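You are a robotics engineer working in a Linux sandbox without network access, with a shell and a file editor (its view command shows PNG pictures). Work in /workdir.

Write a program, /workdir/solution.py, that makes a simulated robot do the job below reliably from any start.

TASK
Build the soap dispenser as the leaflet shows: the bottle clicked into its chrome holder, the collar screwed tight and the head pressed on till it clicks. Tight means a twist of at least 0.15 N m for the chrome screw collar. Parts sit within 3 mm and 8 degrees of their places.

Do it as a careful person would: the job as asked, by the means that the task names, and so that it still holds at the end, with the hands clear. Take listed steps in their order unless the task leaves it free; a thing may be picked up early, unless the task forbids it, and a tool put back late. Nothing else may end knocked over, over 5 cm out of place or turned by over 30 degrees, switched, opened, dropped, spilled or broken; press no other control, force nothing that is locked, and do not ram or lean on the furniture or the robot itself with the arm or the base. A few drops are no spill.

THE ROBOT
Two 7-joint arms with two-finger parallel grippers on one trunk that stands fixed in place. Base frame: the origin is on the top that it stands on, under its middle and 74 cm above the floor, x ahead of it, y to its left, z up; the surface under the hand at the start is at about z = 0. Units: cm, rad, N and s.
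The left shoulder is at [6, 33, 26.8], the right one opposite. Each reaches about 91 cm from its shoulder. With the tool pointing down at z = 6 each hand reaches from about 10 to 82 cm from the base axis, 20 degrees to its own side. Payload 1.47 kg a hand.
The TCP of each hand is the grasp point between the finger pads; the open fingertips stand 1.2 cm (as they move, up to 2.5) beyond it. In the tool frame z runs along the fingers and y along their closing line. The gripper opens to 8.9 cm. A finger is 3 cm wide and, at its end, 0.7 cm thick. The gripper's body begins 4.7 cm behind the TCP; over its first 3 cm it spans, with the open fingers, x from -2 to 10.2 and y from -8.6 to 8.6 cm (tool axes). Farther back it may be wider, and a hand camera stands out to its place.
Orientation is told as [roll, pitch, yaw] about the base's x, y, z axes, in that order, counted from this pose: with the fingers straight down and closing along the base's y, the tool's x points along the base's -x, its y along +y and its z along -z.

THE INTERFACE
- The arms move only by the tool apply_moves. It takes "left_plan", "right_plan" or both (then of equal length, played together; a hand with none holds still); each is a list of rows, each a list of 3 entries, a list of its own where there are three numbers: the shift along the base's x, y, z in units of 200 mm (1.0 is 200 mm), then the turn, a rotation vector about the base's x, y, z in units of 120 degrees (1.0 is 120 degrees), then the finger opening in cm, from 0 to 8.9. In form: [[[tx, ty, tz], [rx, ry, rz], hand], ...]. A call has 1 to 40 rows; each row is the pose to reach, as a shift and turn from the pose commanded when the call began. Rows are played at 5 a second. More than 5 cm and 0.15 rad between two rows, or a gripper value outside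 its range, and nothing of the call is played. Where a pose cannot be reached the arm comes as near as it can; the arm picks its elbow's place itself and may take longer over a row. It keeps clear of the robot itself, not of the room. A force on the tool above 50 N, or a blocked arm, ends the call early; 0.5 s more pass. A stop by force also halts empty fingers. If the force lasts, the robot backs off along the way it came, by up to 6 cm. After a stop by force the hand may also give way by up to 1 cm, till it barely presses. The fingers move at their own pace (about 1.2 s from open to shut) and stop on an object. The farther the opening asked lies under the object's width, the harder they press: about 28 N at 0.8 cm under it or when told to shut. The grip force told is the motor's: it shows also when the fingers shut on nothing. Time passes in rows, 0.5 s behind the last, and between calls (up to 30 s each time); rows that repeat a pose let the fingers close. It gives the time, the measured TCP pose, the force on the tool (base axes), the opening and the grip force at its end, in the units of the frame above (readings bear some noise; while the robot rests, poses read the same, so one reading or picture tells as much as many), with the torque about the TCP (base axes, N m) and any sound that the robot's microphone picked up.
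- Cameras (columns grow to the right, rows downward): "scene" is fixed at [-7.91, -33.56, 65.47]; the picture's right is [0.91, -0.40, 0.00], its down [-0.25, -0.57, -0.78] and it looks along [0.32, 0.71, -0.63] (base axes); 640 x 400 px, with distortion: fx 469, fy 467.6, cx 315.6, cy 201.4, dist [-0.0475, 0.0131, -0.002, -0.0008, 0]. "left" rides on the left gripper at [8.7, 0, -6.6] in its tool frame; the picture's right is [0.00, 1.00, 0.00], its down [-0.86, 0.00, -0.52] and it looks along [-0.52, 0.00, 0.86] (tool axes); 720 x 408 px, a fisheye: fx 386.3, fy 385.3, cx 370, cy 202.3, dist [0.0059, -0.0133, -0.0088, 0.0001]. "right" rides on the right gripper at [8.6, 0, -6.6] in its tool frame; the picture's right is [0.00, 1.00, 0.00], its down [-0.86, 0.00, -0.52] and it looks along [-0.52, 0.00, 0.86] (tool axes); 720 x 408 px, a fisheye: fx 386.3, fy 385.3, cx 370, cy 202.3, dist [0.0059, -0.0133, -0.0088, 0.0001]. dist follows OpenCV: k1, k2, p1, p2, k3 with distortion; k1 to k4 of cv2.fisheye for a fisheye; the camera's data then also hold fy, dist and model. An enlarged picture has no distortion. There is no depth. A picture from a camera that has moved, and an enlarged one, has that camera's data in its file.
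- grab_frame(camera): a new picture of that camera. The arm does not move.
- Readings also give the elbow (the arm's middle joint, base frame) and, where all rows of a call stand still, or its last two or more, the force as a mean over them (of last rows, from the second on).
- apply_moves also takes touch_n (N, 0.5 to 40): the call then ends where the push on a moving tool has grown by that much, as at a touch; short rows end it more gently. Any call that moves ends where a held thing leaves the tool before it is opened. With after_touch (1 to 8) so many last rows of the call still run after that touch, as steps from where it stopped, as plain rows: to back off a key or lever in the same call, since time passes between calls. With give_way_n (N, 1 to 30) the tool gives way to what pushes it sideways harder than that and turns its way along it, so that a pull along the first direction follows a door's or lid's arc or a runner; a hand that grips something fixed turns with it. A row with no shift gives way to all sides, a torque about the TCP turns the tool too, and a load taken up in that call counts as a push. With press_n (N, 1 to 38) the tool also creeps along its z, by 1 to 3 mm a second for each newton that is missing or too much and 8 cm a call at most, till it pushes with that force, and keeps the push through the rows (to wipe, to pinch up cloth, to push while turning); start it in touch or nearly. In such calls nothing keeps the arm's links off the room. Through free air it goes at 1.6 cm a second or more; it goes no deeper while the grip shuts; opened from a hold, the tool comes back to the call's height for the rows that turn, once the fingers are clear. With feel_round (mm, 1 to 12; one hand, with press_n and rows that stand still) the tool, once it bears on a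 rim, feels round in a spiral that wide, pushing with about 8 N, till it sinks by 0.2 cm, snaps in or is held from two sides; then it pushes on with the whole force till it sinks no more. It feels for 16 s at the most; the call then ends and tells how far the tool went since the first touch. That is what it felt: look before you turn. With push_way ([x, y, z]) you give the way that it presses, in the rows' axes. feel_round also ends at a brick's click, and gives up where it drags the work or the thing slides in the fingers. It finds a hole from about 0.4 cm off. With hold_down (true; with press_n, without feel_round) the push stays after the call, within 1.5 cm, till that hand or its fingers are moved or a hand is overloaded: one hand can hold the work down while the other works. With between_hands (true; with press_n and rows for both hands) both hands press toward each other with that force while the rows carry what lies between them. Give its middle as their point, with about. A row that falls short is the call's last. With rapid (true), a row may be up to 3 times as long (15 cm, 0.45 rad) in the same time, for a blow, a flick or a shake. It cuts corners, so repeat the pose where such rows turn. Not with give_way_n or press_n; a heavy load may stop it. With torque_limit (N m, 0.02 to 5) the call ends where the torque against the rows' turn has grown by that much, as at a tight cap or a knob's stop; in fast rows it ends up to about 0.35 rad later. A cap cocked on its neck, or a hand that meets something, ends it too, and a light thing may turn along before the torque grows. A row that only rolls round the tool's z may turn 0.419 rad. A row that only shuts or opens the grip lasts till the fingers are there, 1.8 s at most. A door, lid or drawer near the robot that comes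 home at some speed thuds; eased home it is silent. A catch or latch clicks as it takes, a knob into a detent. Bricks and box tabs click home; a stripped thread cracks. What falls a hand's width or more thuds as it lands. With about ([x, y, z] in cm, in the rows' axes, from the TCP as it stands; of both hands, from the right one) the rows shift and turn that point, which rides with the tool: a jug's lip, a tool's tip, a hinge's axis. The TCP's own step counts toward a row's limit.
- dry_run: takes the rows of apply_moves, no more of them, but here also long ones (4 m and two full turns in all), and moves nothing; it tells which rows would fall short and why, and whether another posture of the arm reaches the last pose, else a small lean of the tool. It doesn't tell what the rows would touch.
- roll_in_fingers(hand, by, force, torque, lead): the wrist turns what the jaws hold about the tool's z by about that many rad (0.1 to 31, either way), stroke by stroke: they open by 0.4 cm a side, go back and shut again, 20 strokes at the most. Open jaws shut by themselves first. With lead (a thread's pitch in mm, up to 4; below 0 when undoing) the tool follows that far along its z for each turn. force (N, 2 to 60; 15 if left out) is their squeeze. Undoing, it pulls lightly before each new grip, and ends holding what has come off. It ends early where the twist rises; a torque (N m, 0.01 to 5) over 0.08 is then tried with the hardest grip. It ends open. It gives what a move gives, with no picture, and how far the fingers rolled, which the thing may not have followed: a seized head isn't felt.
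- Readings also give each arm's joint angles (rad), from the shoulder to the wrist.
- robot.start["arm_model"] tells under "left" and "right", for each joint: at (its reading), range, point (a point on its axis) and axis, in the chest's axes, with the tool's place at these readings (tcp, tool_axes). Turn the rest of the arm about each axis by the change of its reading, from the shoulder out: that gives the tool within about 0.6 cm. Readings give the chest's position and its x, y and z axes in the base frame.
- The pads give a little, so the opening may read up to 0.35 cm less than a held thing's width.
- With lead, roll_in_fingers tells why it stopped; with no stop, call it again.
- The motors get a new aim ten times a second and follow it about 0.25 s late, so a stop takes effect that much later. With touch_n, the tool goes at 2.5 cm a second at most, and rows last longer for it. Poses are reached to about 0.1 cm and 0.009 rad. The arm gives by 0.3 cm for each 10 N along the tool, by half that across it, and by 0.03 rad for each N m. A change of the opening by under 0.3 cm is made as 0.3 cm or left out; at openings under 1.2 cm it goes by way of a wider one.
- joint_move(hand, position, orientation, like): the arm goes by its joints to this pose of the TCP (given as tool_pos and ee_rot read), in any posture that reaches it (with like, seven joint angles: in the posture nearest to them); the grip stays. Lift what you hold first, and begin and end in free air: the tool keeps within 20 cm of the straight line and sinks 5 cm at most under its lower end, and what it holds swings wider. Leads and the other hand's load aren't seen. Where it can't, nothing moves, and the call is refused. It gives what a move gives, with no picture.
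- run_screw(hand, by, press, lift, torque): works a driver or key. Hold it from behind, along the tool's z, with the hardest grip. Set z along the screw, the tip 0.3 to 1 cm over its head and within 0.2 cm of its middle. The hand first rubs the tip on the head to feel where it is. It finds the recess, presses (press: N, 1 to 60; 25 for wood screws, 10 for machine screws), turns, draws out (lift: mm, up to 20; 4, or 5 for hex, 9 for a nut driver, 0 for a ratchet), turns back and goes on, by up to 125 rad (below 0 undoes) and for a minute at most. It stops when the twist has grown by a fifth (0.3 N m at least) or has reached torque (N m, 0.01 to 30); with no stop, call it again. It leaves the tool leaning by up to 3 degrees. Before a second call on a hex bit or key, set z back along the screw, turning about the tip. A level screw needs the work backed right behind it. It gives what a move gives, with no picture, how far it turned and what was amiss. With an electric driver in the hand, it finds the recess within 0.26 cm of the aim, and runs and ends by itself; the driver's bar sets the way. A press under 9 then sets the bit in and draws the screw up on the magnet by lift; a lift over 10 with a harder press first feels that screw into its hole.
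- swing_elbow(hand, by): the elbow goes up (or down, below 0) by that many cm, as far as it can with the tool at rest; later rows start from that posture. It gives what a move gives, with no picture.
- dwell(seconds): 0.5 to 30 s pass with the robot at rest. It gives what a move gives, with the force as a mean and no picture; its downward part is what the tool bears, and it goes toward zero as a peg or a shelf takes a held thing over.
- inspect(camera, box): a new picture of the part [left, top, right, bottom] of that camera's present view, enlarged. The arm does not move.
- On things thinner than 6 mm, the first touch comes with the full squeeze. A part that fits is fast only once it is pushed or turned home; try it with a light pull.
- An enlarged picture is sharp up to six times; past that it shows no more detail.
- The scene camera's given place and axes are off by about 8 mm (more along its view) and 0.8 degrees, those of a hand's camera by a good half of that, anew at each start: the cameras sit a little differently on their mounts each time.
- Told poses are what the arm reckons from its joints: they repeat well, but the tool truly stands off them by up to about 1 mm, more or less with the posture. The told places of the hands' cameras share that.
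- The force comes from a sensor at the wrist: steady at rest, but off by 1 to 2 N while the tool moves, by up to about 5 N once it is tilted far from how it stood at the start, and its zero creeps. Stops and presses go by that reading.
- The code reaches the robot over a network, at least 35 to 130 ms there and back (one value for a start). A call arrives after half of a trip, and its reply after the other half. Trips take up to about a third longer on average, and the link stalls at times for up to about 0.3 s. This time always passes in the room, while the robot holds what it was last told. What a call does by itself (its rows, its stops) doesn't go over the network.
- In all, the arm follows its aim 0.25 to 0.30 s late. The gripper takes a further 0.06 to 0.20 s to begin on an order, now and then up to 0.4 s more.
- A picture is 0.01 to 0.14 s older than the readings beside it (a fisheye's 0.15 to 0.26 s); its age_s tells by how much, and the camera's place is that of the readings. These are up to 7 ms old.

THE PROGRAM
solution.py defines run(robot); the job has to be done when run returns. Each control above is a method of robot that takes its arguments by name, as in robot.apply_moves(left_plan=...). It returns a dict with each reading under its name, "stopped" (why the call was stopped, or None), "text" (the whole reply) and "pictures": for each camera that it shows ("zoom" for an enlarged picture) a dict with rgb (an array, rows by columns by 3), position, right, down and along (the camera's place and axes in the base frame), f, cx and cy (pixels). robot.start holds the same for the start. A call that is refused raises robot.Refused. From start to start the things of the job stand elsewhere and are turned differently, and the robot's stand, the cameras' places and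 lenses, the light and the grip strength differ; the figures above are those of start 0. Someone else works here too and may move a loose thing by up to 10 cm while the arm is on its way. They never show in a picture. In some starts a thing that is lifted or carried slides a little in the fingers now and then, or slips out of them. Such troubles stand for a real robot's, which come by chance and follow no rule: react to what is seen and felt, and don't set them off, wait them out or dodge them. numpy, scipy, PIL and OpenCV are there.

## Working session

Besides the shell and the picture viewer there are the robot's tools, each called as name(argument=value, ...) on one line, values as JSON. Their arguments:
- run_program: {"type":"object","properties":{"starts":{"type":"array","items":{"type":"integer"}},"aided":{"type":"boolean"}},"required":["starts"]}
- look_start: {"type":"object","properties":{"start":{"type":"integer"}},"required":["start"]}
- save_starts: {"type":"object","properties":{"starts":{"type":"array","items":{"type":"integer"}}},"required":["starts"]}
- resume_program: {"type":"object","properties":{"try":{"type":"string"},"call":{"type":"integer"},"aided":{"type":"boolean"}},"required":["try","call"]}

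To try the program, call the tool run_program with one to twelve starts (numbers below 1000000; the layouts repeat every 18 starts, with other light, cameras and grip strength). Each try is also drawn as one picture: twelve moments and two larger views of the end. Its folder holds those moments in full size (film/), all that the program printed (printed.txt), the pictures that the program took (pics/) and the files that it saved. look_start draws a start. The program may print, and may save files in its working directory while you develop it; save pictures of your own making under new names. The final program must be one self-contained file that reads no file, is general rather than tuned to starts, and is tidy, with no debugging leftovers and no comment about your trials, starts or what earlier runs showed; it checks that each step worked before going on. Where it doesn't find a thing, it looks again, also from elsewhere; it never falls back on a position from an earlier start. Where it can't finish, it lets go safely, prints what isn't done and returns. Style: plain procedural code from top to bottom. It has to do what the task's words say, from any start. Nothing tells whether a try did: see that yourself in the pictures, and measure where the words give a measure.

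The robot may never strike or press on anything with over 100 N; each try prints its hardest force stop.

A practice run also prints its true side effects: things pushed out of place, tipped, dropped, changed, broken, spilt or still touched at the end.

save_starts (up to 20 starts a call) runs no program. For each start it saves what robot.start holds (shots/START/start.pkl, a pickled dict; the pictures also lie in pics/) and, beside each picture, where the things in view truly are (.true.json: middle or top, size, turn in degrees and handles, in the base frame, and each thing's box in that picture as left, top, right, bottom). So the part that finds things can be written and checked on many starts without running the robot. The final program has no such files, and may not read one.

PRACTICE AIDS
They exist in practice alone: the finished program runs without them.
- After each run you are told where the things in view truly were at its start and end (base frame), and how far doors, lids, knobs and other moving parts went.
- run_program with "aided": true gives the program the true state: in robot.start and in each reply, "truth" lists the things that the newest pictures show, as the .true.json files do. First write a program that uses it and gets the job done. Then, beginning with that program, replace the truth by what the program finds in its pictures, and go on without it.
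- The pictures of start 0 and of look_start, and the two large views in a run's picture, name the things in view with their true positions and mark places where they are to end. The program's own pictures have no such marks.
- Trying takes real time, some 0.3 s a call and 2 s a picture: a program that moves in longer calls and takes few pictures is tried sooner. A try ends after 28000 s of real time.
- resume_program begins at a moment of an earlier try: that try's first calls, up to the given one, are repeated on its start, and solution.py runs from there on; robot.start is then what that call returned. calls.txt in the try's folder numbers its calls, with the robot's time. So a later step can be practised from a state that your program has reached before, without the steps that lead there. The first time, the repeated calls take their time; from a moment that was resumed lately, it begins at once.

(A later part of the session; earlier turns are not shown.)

View /workdir/start0/pics/000_scene.png

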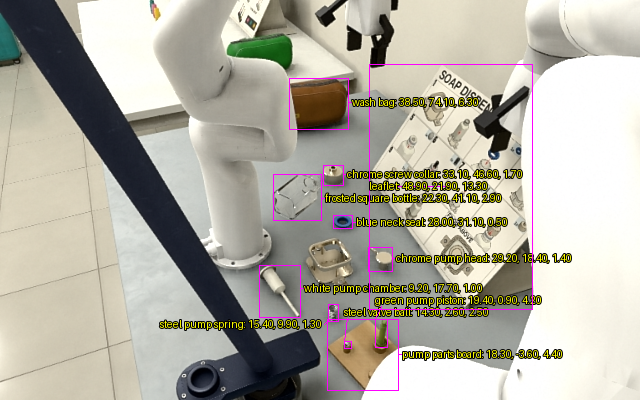

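```bash
cd /workdir && ls dev runs/013_start15 && cat dev/base0.py | head -150 && cat dev/e8.py | head -80
```

```text
dev:
am.py
ba0.py
base0.py
e1.py
e10.py
e11.py
e2.py
e3.py
e4.py
e5.py
e6.py
e7.py
e8.py
e9.py
fit1.py
fit2.py
fit3.py
geo0.py
holders.pkl
kin0.py
lab.py
m15.pkl
mounts.pkl
pl
src
vis0.py

runs/013_start15:
calls.txt
film
film.png
pics
printed.txt
shots.pkl
solution.py
import numpy as np, pickle, cv2, time
from scipy.spatial.transform import Rotation as Rot
DOWN=np.diag([-1.0,1.0,-1.0])
S={}
def rot(v): return Rot.from_rotvec(v).as_matrix()
def rz(a): return rot([0,0,a])
def keep(r):
    S.update({k:v for k,v in r.items() if k!='pictures'}); return r
def pose(h):
    return np.array(S[h+'_tool_pos'],float), Rot.from_euler('xyz',S[h+'_ee_rot']).as_matrix()@DOWN
def rpy(R): return Rot.from_matrix(R@DOWN).as_euler('xyz').tolist()
GRIP={'left':8.9,'right':8.9}
def extra(r):
    return {k:v for k,v in r.items() if k not in('text','truth','pictures','chest position','chest axes') and not k.startswith(('left_','right_')) and v is not None}
def show(h,tag,r):
    print(tag,S[h+'_tool_pos'],S[h+'_ee_rot'],'F',S[h+'_force'],'M',S[h+'_moment'],'o',S[h+'_opening'],S[h+'_gripper_force'],extra(r))
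def move(h,p=None,R=None,grip=None,step=3.0,turn=0.12,hold=0,tag=None,**kw):
    p0,R0=pose(h)
    p=p0 if p is None else np.array(p,float); R=R0 if R is None else R
    if grip is not None: GRIP[h]=grip
    d=p-p0; w=Rot.from_matrix(R@R0.T).as_rotvec()
    n=int(min(40-hold,max(1,np.ceil(np.linalg.norm(d)/step),np.ceil(np.linalg.norm(w)/turn))))
    rows=[[(d*min(1,(i+1)/n)/20).tolist(),(w*min(1,(i+1)/n)/np.radians(120)).tolist(),GRIP[h]] for i in range(n+hold)]
    r=keep(S['robot'].apply_moves(**{h+'_plan':rows},**kw))
    if tag: show(h,tag,r)
    return r
def shift(h,d,**kw): return move(h,pose(h)[0]+np.array(d),**kw)
def jmove(h,p,R,tag=None,**kw):
    r=keep(S['robot'].joint_move(hand=h,position=list(map(float,p)),orientation=rpy(R),**kw))
    if tag: show(h,tag,r)
    return r
def project(pic,P):
    P=np.atleast_2d(P)-pic['position']
    x,y,z=P@pic['right'],P@pic['down'],P@pic['along']
    if pic.get('model')=='fisheye':
        r=np.hypot(x,y)+1e-9; t=np.arctan2(r,z); k=pic['dist']
        s=t*(1+k[0]*t**2+k[1]*t**4+k[2]*t**6+k[3]*t**8)/r
        return np.c_[pic['f']*x*s+pic['cx'],pic['fy']*y*s+pic['cy']]
    return np.c_[pic['f']*x/z+pic['cx'],pic.get('fy',pic['f'])*y/z+pic['cy']]
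MOUNT={}
SHOTS=[]
def begin(robot):
    S['robot']=robot; keep(robot.start)
    for h in GRIP:
        MOUNT[h]=(np.array([8.65,0,-6.62]),rot([-0.4252,-0.4252,1.5277]))
def camnow(h):
    c=dict(f=386.3,fy=385.3,cx=370,cy=202.3,dist=[0.0059,-0.0133,-0.0088,0.0001],model='fisheye',rgb=np.zeros((408,720)))
    if h=='scene': return c
    p,R=pose(h); A=R@MOUNT[h][1]
    c.update(position=p+R@MOUNT[h][0],right=A[:,0],down=A[:,1],along=A[:,2]); return c
def store(h,r,key,tag,**kw):
    keep(r); pic=dict(r['pictures'][key]); rec={k:v for k,v in pic.items()}
    rec.update(hand=h,tag=tag,state={k:v for k,v in S.items() if k not in('robot','text')},**kw)
    SHOTS.append(rec); return pic
def grab(h,tag=''): return store(h,S['robot'].grab_frame(camera=h),h,tag)
def zoom(h,P,half,tag='',aspect=1.0):
    c=camnow(h); u,v=project(c,np.array(P,float))[0]; s=c['f']*half/np.linalg.norm(np.array(P)-c['position'])
    H,W=c['rgb'].shape[:2]
    box=[int(max(0,u-s*aspect)),int(max(0,v-s)),int(min(W,u+s*aspect)),int(min(H,v+s))]
    return store(h,S['robot'].inspect(camera=h,box=box),'zoom',tag,box=box)
def dump(): pickle.dump(SHOTS,open('shots.pkl','wb'))
def true(name):
    for t in S['truth']:
        if name in t['name']: return t
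def viewpose(h,P,dist,yaw,lean):
    """camera looks at P from dist; lean is the angle of the view from the vertical"""
    A=rz(yaw)@rot([0,-lean,0])@np.array([[0,1,0],[1,0,0],[0,0,-1.0]]).T
    R=A@MOUNT[h][1].T
    return np.array(P)-dist*A[:,2]-R@MOUNT[h][0],R
def extra(r):
    return {k:v for k,v in r.items() if k not in('text','truth','pictures','chest position','chest axes') and not k.startswith(('left_','right_')) and 'joints allow' not in k and not k.startswith('stopped in') and v is not None}
def tipz(o): return np.interp(o,[0,1.5,3.5,6,8.9],[2.48,2.53,2.47,2.1,1.27])
def tilted(az,t):
    "camera toward -az; t>0: fingers point toward az"
    return rz(az)@rot([0,-t,0])@DOWN
def settle(h,p,R=None):
    for i in range(5):
        if np.linalg.norm((pose(h)[0]-p)[:2])<0.04: break
        shift(h,(np.array(p)-pose(h)[0])*0.7)
UP=np.array([0,0,1.0])
def tell(n):
    t=true(n); print('   TRUE',n,t and (t['centre'],t['yaw'],t['tilt'],t['foot_top_z']))
H=np.array([30.0,-19.0,0])
def watch(z=12,half=7,tag=''): zoom('left',H+UP*z,half,tag)
def show(h,tag,r):
    e=extra(r)
    if 'stopped' in e: e['stopped']=e['stopped'].replace("the force on the tool changed by as much as was asked; the commanded pose now lies on the row's line, as far along as the tool got","TOUCH")
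    print(tag,S[h+'_tool_pos'],'F',S[h+'_force'],'M',S[h+'_moment'],'o',S[h+'_opening'],S[h+'_gripper_force'],e)
def run(robot):
    begin(robot); h='right'; keep(robot.dwell(seconds=0.5))
    if 'arm_model' not in S: S['arm_model']=AM
    go('left',*viewpose('left',H+UP*12,22,np.radians(-70),np.radians(60)))
    tip=np.array([52.77,-37.9,0.28]); az=np.radians(235.7); el=np.radians(7.3); a=rz(az)@[np.cos(el),0,np.sin(el)]
    n=rz(az)@[-np.sin(el),0,np.cos(el)]
    th=np.radians(30)
    R=tilted(az,-(th-el)); 
    d=(0.3+0.15+1.3*np.tan(th)+1.5/np.cos(th)); c=tip+a*(11-d)
    g=c-R[:,2]*(tipz(2.2)-0.7)
    go(h,g+UP*12,R,tag='pre'); move(h,grip=5); move(h,g); settle(h,g); move(h,grip=1.4,tag='grip'); 
    O=np.c_[n,np.cross(a,n),a]; p,R=pose(h); Rr=O.T@R; pr=O.T@(p-tip); pr[1]=0
    shift(h,UP*24,tag='lift'); zoom(h,c+UP*24-a*3,7); tell('chamber')
    O=rz(np.radians(30)); R=O@Rr; g=H+UP*(12.2+0.3-11)+O@pr
    go(h,g+UP*16,R,tag='over'); watch(18,10); zoom(h,H+UP*18,9); tell('chamber')
    move(h,g+UP*5.5); settle(h,g+UP*5.5); watch(14,5); zoom(h,H+UP*13,5); tell('chamber')
    shift(h,-UP*2.6,step=0.1,touch_n=3,tag='touch'); watch(14,5); tell('chamber')
    move(h,grip=2.8,tag='open'); watch(14,5); tell('chamber')
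    move(h,grip=5,tag='open'); shift(h,-R[:,2]*6); watch(14,5); tell('chamber')
    R=tilted(0.6,0); go(h,H+UP*24,R); move(h,H+UP*16,grip=2.0,hold=3,touch_n=4,tag='down')
    shift(h,-UP*1.5,step=0.1,touch_n=3,tag='touch'); watch(14,5); tell('chamber')
    for f in (8,25):
        move(h,hold=6,press_n=f,tag='press %d'%f); watch(14,5); tell('chamber')
    shift(h,UP*5)
    # ball
    c=np.array([27.62,-33.7,2.45]); g=c+UP*(2.53-0.45); R=tilted(-0.2,0)
    move(h,[*g[:2],20],R,grip=3); move(h,g); settle(h,g); zoom(h,c,2); move(h,grip=0.8,tag='grip'); shift(h,UP*15); zoom(h,c+UP*15,2); tell('ball')
    g=H+UP*(12.5+2.53+0.1); move(h,g+UP*4); move(h,g); settle(h,g); zoom(h,H+UP*12.7,2.5); move(h,grip=1.7,tag='open'); shift(h,UP*5); watch(10,5); tell('ball')
    # spring
    c=np.array([15.8,-31.1,0]); g=c+UP*(2.53+1.4)
    for az in np.arange(-3,3.1,0.5): print(az,solve(h,g,tilted(az,0)))
    dump()
```

```bash
cd /workdir && sed -n '/^def run/,$p' dev/e10.py | head -70; echo ------; sed -n '/^def run/,$p' dev/e11.py | head -60; ls runs | tail -20
```

```text
def run(robot):
    begin(robot); h='right'; keep(robot.dwell(seconds=0.5))
    if 'arm_model' not in S: S['arm_model']=AM
    go('left',[30,45,30],tilted(np.radians(200),0))
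    def limit(R,a,b):
        a=np.array(a,float);b=np.array(b,float)
        t=dry(h,a,R)
        if 'every row' not in t: return 'start bad',t[36:140]
        for i in range(6):
            m=(a+b)/2; u=dry(h,m,R)
            if 'every row' in u: a=m
            else: b=m;t=u
        return a.round(1),round(np.linalg.norm(a[:2]-[6,-33]),1),t[44:140]
    t0=time.time()
    for az,t in ((180,0),(180,10),(180,20),(180,30),(180,45),(25,-15),(25,-30),(25,-45),(-25,-30),(-25,-45),(90,0),(-90,0),(135,25),(-135,25)):
        R=tilted(np.radians(az),-np.radians(t)*(1 if 0 else 1))
        R=tilted(np.radians(az),np.radians(t))
        try: go(h,[32,-33,24],R); move(h,grip=3)
        except robot.Refused as e: print(az,t,e); continue
        print(az,t,R[:,2].round(2),R[:,0].round(2),S['right_joint angles'][6],limit(R,[30,-33,4],[6,-33,4]),limit(R,[30,-33,18],[6,-33,18])[1])
    print(time.time()-t0)
------
def run(robot):
    begin(robot)
    def shot(h,box,tag): store(h,robot.inspect(camera=h,box=box),'zoom',tag,box=box)
    side={'left':1,'right':-1}
    def park(h): go(h,[26,45*side[h],45],tilted(np.pi+0.55*side[h],0))
    todo=['left','right','left']
    done=set()
    for h in todo:
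        if h in done: continue
        try: park(h); done.add(h)
        except robot.Refused as e: print('park',h,e)
    for h in side:
        s=side[h]
        for k,(x,y) in enumerate(((27,46),(33,26),(27,7))):
            best=[]
            for yaw in (90,180,270,0):
                p,R=viewpose(h,[x,y*s,0],52,np.radians(yaw),0.0)
                if abs((p-25*R[:,2])[1])>50: continue
                q=solve(h,p,R,12)
                if q is not None: best.append((q[2]**2+.3*q[4]**2+.1*q[6]**2+q[1]**2*.3,yaw,p,R))
            for c,yaw,p,R in sorted(best,key=lambda b:b[0]):
                try: go(h,p,R); break
                except robot.Refused as e: print(h,k,yaw,e)
            shot(h,[166,0,574,408],'survey')
            if k!=1: shot(h,[0,0,720,408],'wide')
        for o in (4.5,1.8):
            move(h,grip=o); shot(h,[250,168,490,408],'fingers')
        move(h,grip=8.9); park(h)
    pickle.dump(robot.start,open('start.pkl','wb'))
    dump()
026_start15
027_start15
028_start0
028_start1
028_start2
028_start3
028_start4
028_start5
028_start6
028_start7
028_start8
029_start10
029_start11
029_start12
029_start13
029_start14
029_start15
029_start16
029_start17
029_start9
```

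```bash
cd /workdir && for r in 025 026; do echo == $r; sed -n '/^def run/,$p' runs/${r}_start15/solution.py | cut -c1-260 | head -40; cut -c1-190 runs/${r}_start15/printed.txt | tail -32; done
```

```text
== 025
def run(robot):
    begin(robot); h='right'; keep(robot.dwell(seconds=0.5)); GRIP[h]=6.7
    if 'arm_model' not in S: S['arm_model']=AM
    R=tilted(np.pi+0.5,0)
    shift(h,UP*10); go(h,H+UP*24,R)
    def press():
        move(h,H+UP*17,R,grip=2.6,hold=4); shift(h,-UP*2.5,step=0.1,touch_n=3,tag='touch')
        for f in (5,10,15,20,30):
            move(h,hold=6,press_n=f,tag='press %d'%f)
        tell('bottle'); shift(h,UP*2,tag='up')
    press()
    move(h,grip=6.5,hold=3); move(h,H+UP*13.5)
    y=R[:,1]
    shift(h,y*1.5,step=0.1,touch_n=2,tag='side')
    for i in range(8): shift(h,y*0.07,hold=2,tag='side'); tell('bottle')
    move(h,H+UP*13.5,tag='back'); tell('bottle');move(h,H+UP*17)
    press()
press 15 [30.21, -18.92, 15.28] F [-2.3, -1.9, 14.2] M [-0.08, 0.09, 0.0] o 2.68 0.9 {'t': 444.1}
press 20 [30.21, -18.89, 15.16] F [-6.7, -3.8, 22.7] M [-0.11, 0.31, -0.05] o 3.15 4.7 {'t': 446.7, 'heard': 'snap'}
press 30 [30.25, -18.86, 15.24] F [-8.9, -4.5, 32.6] M [-0.21, 0.48, -0.01] o 2.56 6.1 {'t': 449.5}
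   TRUE bottle ([30.0, -19.0, 6.2], 0.0, 0, [0.5, 11.9])
up [29.99, -19.06, 15.69] F [0.7, 0.0, 0.2] M [0.03, 0.1, 0.0] o 2.56 0.1 {'stopped': 'stopped in row 1 (right hand): the held thing left the tool; the commanded pose is now the measured one
side [30.45, -19.87, 13.5] F [0.0, 0.4, 0.8] M [0.09, 0.11, 0.02] o 6.48 0.3 {'stopped': 'stopped in row 13 (right hand): TOUCH', 't': 456.6}
side [30.47, -19.89, 13.49] F [-1.2, 1.8, 0.8] M [0.12, 0.15, 0.04] o 6.52 1.7 {'t': 457.8}
   TRUE bottle ([30.0, -19.0, 6.2], 0.0, 0, [0.5, 11.9])
side [30.47, -19.89, 13.49] F [-1.3, 1.9, 0.7] M [0.11, 0.14, 0.03] o 6.52 1.5 {'t': 459.0}
   TRUE bottle ([30.0, -19.0, 6.2], 0.0, 0, [0.5, 11.9])
side [30.54, -20.05, 13.54] F [-0.3, 0.6, 0.7] M [0.06, 0.06, 0.01] o 6.48 0.6 {'t': 460.2, 'heard': 'pop'}
   TRUE bottle ([30.1, -19.1, 6.2], 0.0, 1, [0.5, 12.0])
side [30.61, -20.09, 13.56] F [-0.7, 1.1, 1.5] M [0.09, 0.07, 0.01] o 6.52 1.3 {'t': 461.4}
   TRUE bottle ([30.1, -19.1, 6.3], 0.0, 1, [0.5, 12.0])
side [30.6, -20.09, 13.55] F [-0.5, 1.2, 1.4] M [0.08, 0.07, 0.01] o 6.48 1.1 {'t': 462.5}
   TRUE bottle ([30.1, -19.1, 6.3], 0.0, 1, [0.5, 12.0])
side [30.62, -20.23, 13.55] F [0.3, 0.4, 0.3] M [0.04, 0.06, 0.0] o 6.48 0.1 {'t': 463.7}
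   TRUE bottle ([30.1, -19.2, 6.4], 2.0, 2, [0.5, 12.2])
side [30.7, -20.28, 13.54] F [0.5, 0.5, 0.8] M [0.06, 0.1, -0.01] o 6.48 0.0 {'t': 464.9}
   TRUE bottle ([30.2, -19.2, 6.4], 1.0, 3, [0.5, 12.3])
side [30.69, -20.28, 13.53] F [0.5, 0.5, 0.8] M [0.06, 0.08, -0.01] o 6.48 0.1 {'t': 466.1}
   TRUE bottle ([30.2, -19.2, 6.4], 1.0, 3, [0.5, 12.3])
back [30.04, -19.08, 13.51] F [0.5, 0.0, 0.3] M [0.05, 0.07, 0.0] o 6.48 0.0 {'t': 466.9}
   TRUE bottle ([30.0, -19.0, 6.3], 1.0, 0, [0.6, 12.0])
touch [30.07, -18.99, 15.43] F [0.4, 0.0, 1.0] M [0.02, 0.07, 0.0] o 2.56 0.0 {'stopped': 'stopped in row 18 (right hand): TOUCH', 't': 473.6}
press 5 [30.11, -18.96, 15.42] F [-0.2, -0.4, 4.8] M [0.01, 0.11, -0.01] o 2.56 0.2 {'t': 475.6}
press 10 [30.17, -18.94, 15.42] F [-1.2, -0.9, 8.9] M [-0.02, 0.18, 0.0] o 2.56 0.2 {'t': 477.6}
press 15 [30.25, -18.84, 15.39] F [-0.8, -1.3, 15.6] M [-0.1, 0.28, 0.0] o 2.6 1.4 {'t': 479.6}
press 20 [30.25, -18.86, 15.28] F [-3.0, -1.8, 20.3] M [-0.06, 0.24, 0.01] o 2.64 1.6 {'t': 481.6, 'heard': 'snap'}
press 30 [30.31, -18.76, 15.26] F [-7.8, -3.9, 29.9] M [-0.14, 0.37, 0.01] o 2.36 3.3 {'t': 483.6}
   TRUE bottle ([30.0, -19.0, 6.2], 1.0, 0, [0.5, 11.9])
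up [29.94, -18.99, 15.79] F [0.2, 0.0, 0.2] M [0.03, 0.02, 0.0] o 2.6 0.0 {'stopped': 'stopped in row 1 (right hand): the held thing left the tool; the commanded pose is now the measured one
== 026
def run(robot):
    begin(robot); h='right'; keep(robot.dwell(seconds=0.5)); GRIP[h]=2.6
    if 'arm_model' not in S: S['arm_model']=AM
    shift(h,UP*10)
    yaw=np.radians(-121); c=np.array([44.8,-25.7,0])+rz(yaw)@[0,1.7,0]
    R=tilted(yaw-np.pi/2,0); g=c+UP*(2.5+2.0)
    go(h,[*g[:2],26],R); move(h,grip=5); move(h,g,tag='at'); zoom(h,c+UP*1.5,4); move(h,grip=2.3,tag='grip'); p=pose(h)[0]-c; Rh=pose(h)[1]; shift(h,UP*22); tell('head'); zoom(h,c+UP*23.5,4)
    Z=rz(np.radians(-90)-yaw); R=Z@Rh; p=Z@p; p-=R[:,1]*(p@R[:,1])
    g=H+UP*17.8+p; move(h,g+UP*3,R); move(h,g); settle(h,g); tell('head'); tell('piston'); zoom(h,H+UP*18,4); watch(18,4)
    shift(h,-UP*3,step=0.1,touch_n=2,tag='touch'); tell('head');tell('piston'); watch(18,4)
    move(h,grip=4.2,tag='open'); tell('head'); watch(18,4)
    shift(h,UP*2); move(h,grip=0.0,hold=3)
    shift(h,-UP*3,step=0.1,touch_n=2,tag='touch'); tell('head')
    for f in (5,10,15,20,25,30,37):
        move(h,hold=6,press_n=f,give_way_n=1,tag='press %d'%f); tell('head');
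    tell('piston'); tell('bottle'); watch(16,6)
    move(h,hold=10,press_n=2,give_way_n=1,tag='ease')
    shift(h,UP*4,tag='up'); watch(16,6); tell('head'); tell('piston'); tell('bottle')
    dump()
grip [46.27, -26.52, 4.5] F [0.2, 0.1, 0.5] M [0.0, 0.03, -0.01] o 3.08 27.5 {'t': 494.2}
   TRUE head ([44.8, -25.7, 23.5], -121.0, 0, [22.1, 24.9])
   TRUE head ([28.3, -19.0, 19.3], -90.0, 0, [17.9, 20.7])
   TRUE piston ([30.0, -19.0, 14.0], -83.0, 0, [10.6, 17.4])
touch [30.02, -18.98, 21.63] F [1.1, 0.3, -0.4] M [0.05, 0.06, -0.01] o 3.08 27.3 {'stopped': 'stopped in row 9 (right hand): TOUCH', 't': 503.2}
   TRUE head ([28.4, -19.0, 18.6], -90.0, 0, [17.2, 20.0])
   TRUE piston ([30.0, -19.0, 14.0], -83.0, 0, [10.6, 17.4])
open [30.02, -18.98, 21.63] F [0.7, -0.2, 0.4] M [0.06, 0.09, -0.01] o 4.16 0.2 {'t': 504.4}
   TRUE head ([28.4, -19.0, 18.6], -90.0, 0, [17.2, 20.0])
touch [30.04, -18.96, 22.43] F [0.5, 0.1, 0.6] M [0.03, 0.07, 0.0] o 0.0 22.8 {'stopped': 'stopped in row 14 (right hand): TOUCH', 't': 510.9}
   TRUE head ([28.4, -19.0, 18.6], -90.0, 0, [17.2, 20.0])
press 5 [30.09, -18.96, 22.37] F [-0.1, 0.1, 6.0] M [0.06, 0.1, 0.0] o 0.0 22.3 {'t': 512.9}
   TRUE head ([28.4, -18.9, 18.6], -90.0, 1, [17.1, 20.0])
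press 10 [30.06, -18.96, 22.2] F [0.6, -0.3, 7.6] M [-0.01, 0.05, 0.0] o 0.0 22.2 {'t': 514.9}
   TRUE head ([28.4, -19.0, 18.4], -90.0, 2, [16.9, 19.8])
press 15 [30.11, -18.84, 22.0] F [-0.8, -0.3, 14.5] M [-0.01, 0.08, 0.0] o 0.0 22.0 {'t': 516.9}
   TRUE head ([28.5, -18.9, 18.2], -90.0, 5, [16.7, 19.7])
press 20 [30.16, -18.88, 21.5] F [-1.1, -0.5, 19.0] M [0.04, 0.11, 0.0] o 0.0 22.0 {'t': 518.9, 'heard': 'snap'}
   TRUE head ([28.5, -18.9, 17.7], -90.0, 3, [16.2, 19.2])
press 25 [30.07, -18.84, 21.47] F [-0.6, -0.5, 25.7] M [0.02, 0.06, 0.01] o 0.0 21.9 {'t': 520.9}
   TRUE head ([28.4, -18.9, 17.7], -90.0, 3, [16.2, 19.2])
press 30 [30.08, -18.8, 21.46] F [-0.9, -0.6, 30.7] M [0.01, 0.05, 0.0] o 0.0 21.9 {'t': 522.8}
   TRUE head ([28.5, -18.8, 17.7], -90.0, 3, [16.2, 19.2])
press 37 [30.02, -18.75, 21.45] F [-0.4, -0.8, 36.9] M [0.04, 0.04, 0.0] o 0.0 21.9 {'t': 524.8}
   TRUE head ([28.4, -18.8, 17.6], -90.0, 4, [16.1, 19.2])
   TRUE piston ([30.1, -18.9, 14.0], -82.0, 2, [10.5, 17.4])
   TRUE bottle ([30.0, -19.0, 6.2], 1.0, 0, [0.5, 11.9])
ease [29.51, -19.18, 21.66] F [0.6, 0.1, 2.0] M [0.05, -0.02, 0.0] o 0.0 22.7 {'t': 527.7, 'heard': 'pop'}
up [29.46, -19.19, 25.64] F [0.6, -0.2, 0.4] M [0.06, 0.07, 0.0] o 0.0 22.9 {'t': 528.7}
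   TRUE head ([28.3, -19.0, 17.8], -90.0, 2, [16.3, 19.3])
   TRUE piston ([30.0, -19.0, 14.0], -83.0, 0, [10.6, 17.4])
   TRUE bottle ([29.9, -19.0, 6.2], 1.0, 0, [0.5, 11.9])
```

```bash
cd /workdir && for r in 023 024; do echo == $r; sed -n '/^def run/,$p' runs/${r}_start15/solution.py | cut -c1-260 | head -30; cut -c1-170 runs/${r}_start15/printed.txt | grep -v TRUE | tail -22; done
```

```text
== 023
def run(robot):
    begin(robot); h='right'; keep(robot.dwell(seconds=0.5))
    if 'arm_model' not in S: S['arm_model']=AM
    c=np.array([48.5,-11.2,0]); R=tilted(np.pi+0.5,0); g=c+UP*(tipz(4.5)+0.6)
    move(h,[*g[:2],26],R,grip=6.5); move(h,g,tag='at'); move(h,grip=3.7,tag='grip'); p=pose(h)[0]-c; shift(h,UP*22); tell('collar')
    for dx in (0.5,0.3,0.15):
        g=H+UP*17.0+p+[.2-dx,.15,0]; move(h,g+UP*3); move(h,g); settle(h,g); tell('collar');tell('piston')
        shift(h,-UP*8,step=0.15,touch_n=3,tag='touch %s'%dx); tell('collar');tell('piston'); watch(14,5)
        if dx>0.2: shift(h,UP*(20-pose(h)[0][2]))
at [48.49, -11.19, 2.97] F [0.5, -0.3, 0.7] M [0.09, 0.05, 0.01] o 6.52 0.2 {'t': 261.2}
grip [48.45, -11.13, 2.99] F [-0.8, -0.3, 2.8] M [0.01, -0.02, 0.0] o 4.48 27.0 {'t': 263.1}
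touch 0.5 [29.67, -18.69, 18.17] F [-0.3, -0.1, 0.8] M [0.04, 0.0, 0.02] o 4.48 27.2 {'stopped': 'stopped in row 11 (right hand): TOUCH', 't': 274.8}
touch 0.3 [29.86, -18.78, 17.02] F [0.5, -0.4, 0.3] M [0.1, 0.04, 0.02] o 4.48 27.1 {'stopped': 'stopped in row 18 (right hand): TOUCH', 't': 285.7}
touch 0.15 [30.11, -18.8, 15.14] F [0.4, -1.0, 0.5] M [0.03, 0.02, 0.01] o 4.48 27.5 {'stopped': 'stopped in row 26 (right hand): TOUCH', 't': 294.3}
== 024
def run(robot):
    begin(robot); h='right'; keep(robot.dwell(seconds=0.5)); GRIP[h]=3.7
    if 'arm_model' not in S: S['arm_model']=AM
    move(h,grip=5.4,tag='open'); tell('collar'); watch(13,4)
    z=true('collar')['foot_top_z'][0]
    p=pose(h)[0]; p[2]=z+tipz(4.5)+0.8; move(h,p); move(h,grip=3.7,tag='grip')
    move(h,hold=6,press_n=5,tag='press'); tell('collar')
    for i in range(8):
        r=keep(robot.roll_in_fingers(hand=h,by=3.0,lead=3.0,torque=0.25,force=20)); show(h,'roll',r); tell('collar')
        if i==0: print(r['text'])
        watch(13,4)
left_elbow: [-0.79, 41.91, 54.41]
right_tool_pos: [29.94, -18.95, 14.04]
right_ee_rot: [0.009, -0.003, 0.634]
right_force: [0.4, -0.5, 0.3]
right_mean force: [0.3, -0.59, 0.26]
right_moment: [0.09, 0.05, 0.01]
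right_opening: 6.73
right_gripper_force: 0.0
right_joint angles: [-0.291, -0.794, 0.82, 2.782, 0.649, 1.066, 2.51]
right_elbow: [-10.48, -24.0, 49.9]
chest position: [0.01, -0.02, 26.81]
chest axes: [[1.0, 0.0, 0.0], [0.0, 1.0, 0.0], [0.0, 0.0, 1.0]]
heard: snap
fingers rolled: 3.002
strokes: 2
roll [29.97, -18.96, 13.95] F [0.5, -0.9, 0.7] M [0.01, -0.03, 0.0] o 4.56 27.1 {'stopped': 'it has come off its thread and is still held', 't': 323.1, 'heard': 'pop', 'f
roll [29.96, -19.07, 13.89] F [0.3, 0.2, 0.5] M [0.06, -0.02, 0.0] o 4.52 27.2 {'stopped': 'it has come off its thread and is still held', 't': 336.6, 'fingers rolled': 1
roll [29.92, -19.15, 13.76] F [0.3, -0.1, 0.5] M [0.05, 0.03, 0.02] o 6.8 0.2 {'t': 352.9, 'fingers rolled': 3.002, 'strokes': 2}
roll [29.92, -19.05, 13.67] F [0.5, 0.2, 0.1] M [0.0, 0.07, 0.01] o 6.73 0.0 {'t': 377.7, 'fingers rolled': 3.002, 'strokes': 3}
roll [29.96, -19.03, 13.68] F [0.7, 0.1, 0.4] M [0.01, 0.09, 0.01] o 6.73 0.1 {'stopped': 'the twist at the wrist rose to the torque asked for', 't': 399.8, 'fingers roll
roll [29.95, -18.97, 13.68] F [0.6, 0.1, 0.4] M [0.0, 0.08, 0.0] o 6.63 0.0 {'stopped': 'the twist at the wrist rose to the torque asked for', 't': 413.0, 'fingers rolled
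roll [29.94, -18.92, 13.68] F [0.2, 0.2, 0.3] M [-0.02, 0.03, 0.01] o 6.73 0.0 {'stopped': 'the twist at the wrist rose to the torque asked for', 't': 426.7, 'fingers rol
```

```bash
cd /workdir && for f in $(grep -l torque_limit runs/*/solution.py); do echo == $f; sed -n '/^def run/,$p' $f | cut -c1-260 | head -30; cut -c1-150 $(dirname $f)/printed.txt | grep -v TRUE | tail -30; done | tail -62
```

```text
== runs/027_start15/solution.py
def run(robot):
    begin(robot); h='right'; keep(robot.dwell(seconds=0.5)); GRIP[h]=3.7
    if 'arm_model' not in S: S['arm_model']=AM
    move(h,grip=5.4,tag='open'); tell('collar')
    az0=np.arctan2(14,24)+np.pi
    p=H+UP*(11+tipz(4.5)+0.8); move(h,p,tilted(az0+np.pi/2,0)); settle(h,p)
    def roll(a,n,dz=0,**kw):
        rows=[[[0,0,dz*(i+1)/n/20],[0,0,a*(i+1)/n/np.radians(120)],GRIP[h]] for i in range(n)]
        r=keep(robot.apply_moves(right_plan=rows,**kw)); show(h,'roll',r); print('    ',S['right_ee_rot'],S['right_joint angles']); return r
    for i in range(6):
        move(h,grip=3.7,tag='grip')
        r=roll(-np.pi,16,press_n=4,give_way_n=1,torque_limit=0.1); tell('collar')
        if r['stopped']: break
        move(h,grip=5.4,tag='open')
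        roll(np.pi,10)
    for i in range(8):
        roll(-0.02,1); tell('collar')
        if abs(S['right_moment'][2])>0.3: break
    tell('bottle')
    move(h,grip=5.4,tag='open'); tell('collar');tell('bottle')
grip [30.03, -18.95, 13.6] F [0.2, -0.2, 0.8] M [0.03, 0.07, 0.01] o 4.52 22.6 {'t': 323.3}
roll [30.02, -18.97, 13.44] F [0.3, -0.7, 3.6] M [0.06, 0.06, 0.03] o 4.52 21.9 {'t': 327.1}
     [0.005, -0.004, 2.096] [0.003, -0.623, 0.546, 2.81, 0.394, 0.925, 1.26]
open [29.92, -18.94, 13.31] F [0.2, -0.4, 0.6] M [0.09, 0.03, 0.01] o 5.43 0.2 {'t': 328.3}
roll [29.91, -18.94, 13.31] F [0.1, -0.2, 0.5] M [0.06, 0.01, 0.01] o 5.43 0.0 {'t': 330.8}
     [0.007, -0.007, -1.037] [0.621, -0.559, -0.091, 2.84, -0.073, 0.853, -1.513]
grip [29.92, -18.93, 13.33] F [0.8, 0.3, 1.0] M [0.06, 0.01, 0.0] o 4.52 22.1 {'t': 332.2, 'heard': 'pop'}
roll [30.04, -19.02, 13.19] F [-1.3, -2.0, 1.3] M [-0.02, 0.07, 0.03] o 4.52 27.5 {'t': 337.0}
     [0.009, 0.0, 2.101] [0.019, -0.606, 0.532, 2.812, 0.374, 0.913, 1.272]
open [30.04, -19.03, 13.19] F [-0.3, -0.2, 0.4] M [0.07, -0.04, 0.01] o 5.43 0.1 {'t': 338.2, 'heard': 'snap'}
roll [30.0, -18.91, 13.15] F [0.3, -0.1, 0.5] M [0.05, 0.04, 0.01] o 5.43 0.2 {'t': 340.9}
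     [0.002, -0.008, -1.042] [0.632, -0.546, -0.103, 2.834, -0.082, 0.85, -1.501]
grip [29.96, -18.93, 13.15] F [-2.5, 1.9, 1.1] M [0.06, 0.07, 0.0] o 4.52 22.9 {'t': 342.5}
roll [29.97, -18.93, 13.11] F [0.0, 0.1, 0.7] M [0.13, 0.0, -0.03] o 4.52 22.0 {'stopped': 'stopped in row 3 (right hand): the torque grew by the amou
     [0.0, -0.009, -1.18] [0.606, -0.543, -0.075, 2.834, -0.063, 0.852, -1.379]
roll [29.97, -18.93, 13.11] F [0.0, -0.5, 0.5] M [0.07, 0.0, 0.08] o 4.52 27.3 {'t': 344.3}
     [0.0, -0.009, -1.195] [0.602, -0.543, -0.072, 2.834, -0.059, 0.852, -1.365]
roll [29.97, -18.93, 13.11] F [0.0, -0.2, 0.3] M [0.03, -0.02, 0.1] o 4.52 27.4 {'t': 345.1}
     [0.0, -0.009, -1.213] [0.599, -0.543, -0.068, 2.834, -0.058, 0.852, -1.349]
roll [29.97, -18.93, 13.11] F [-0.1, 0.2, 0.4] M [0.0, -0.04, 0.14] o 4.52 27.5 {'t': 345.8}
     [0.0, -0.009, -1.234] [0.595, -0.543, -0.063, 2.834, -0.054, 0.852, -1.332]
roll [29.97, -18.93, 13.11] F [-0.2, -0.1, 0.4] M [0.02, 0.0, 0.16] o 4.52 27.4 {'t': 346.6}
     [0.0, -0.009, -1.253] [0.592, -0.541, -0.059, 2.834, -0.052, 0.852, -1.314]
roll [29.97, -18.93, 13.11] F [0.1, 0.0, 0.3] M [0.03, 0.0, 0.22] o 4.52 27.6 {'t': 347.4}
     [0.0, -0.009, -1.274] [0.588, -0.541, -0.056, 2.834, -0.049, 0.85, -1.295]
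roll [29.97, -18.93, 13.11] F [0.1, -0.2, 0.1] M [0.04, 0.0, 0.25] o 4.52 27.1 {'t': 348.2}
     [0.0, -0.009, -1.29] [0.585, -0.541, -0.052, 2.833, -0.047, 0.852, -1.281]
roll [29.97, -18.93, 13.11] F [0.4, -0.1, 0.4] M [0.01, 0.0, 0.31] o 4.52 27.5 {'t': 349.0}
     [0.0, -0.009, -1.307] [0.581, -0.541, -0.049, 2.833, -0.044, 0.852, -1.265]
open [29.97, -18.93, 13.1] F [0.0, 0.2, 0.3] M [0.0, 0.0, 0.02] o 5.43 0.1 {'t': 350.2}
```

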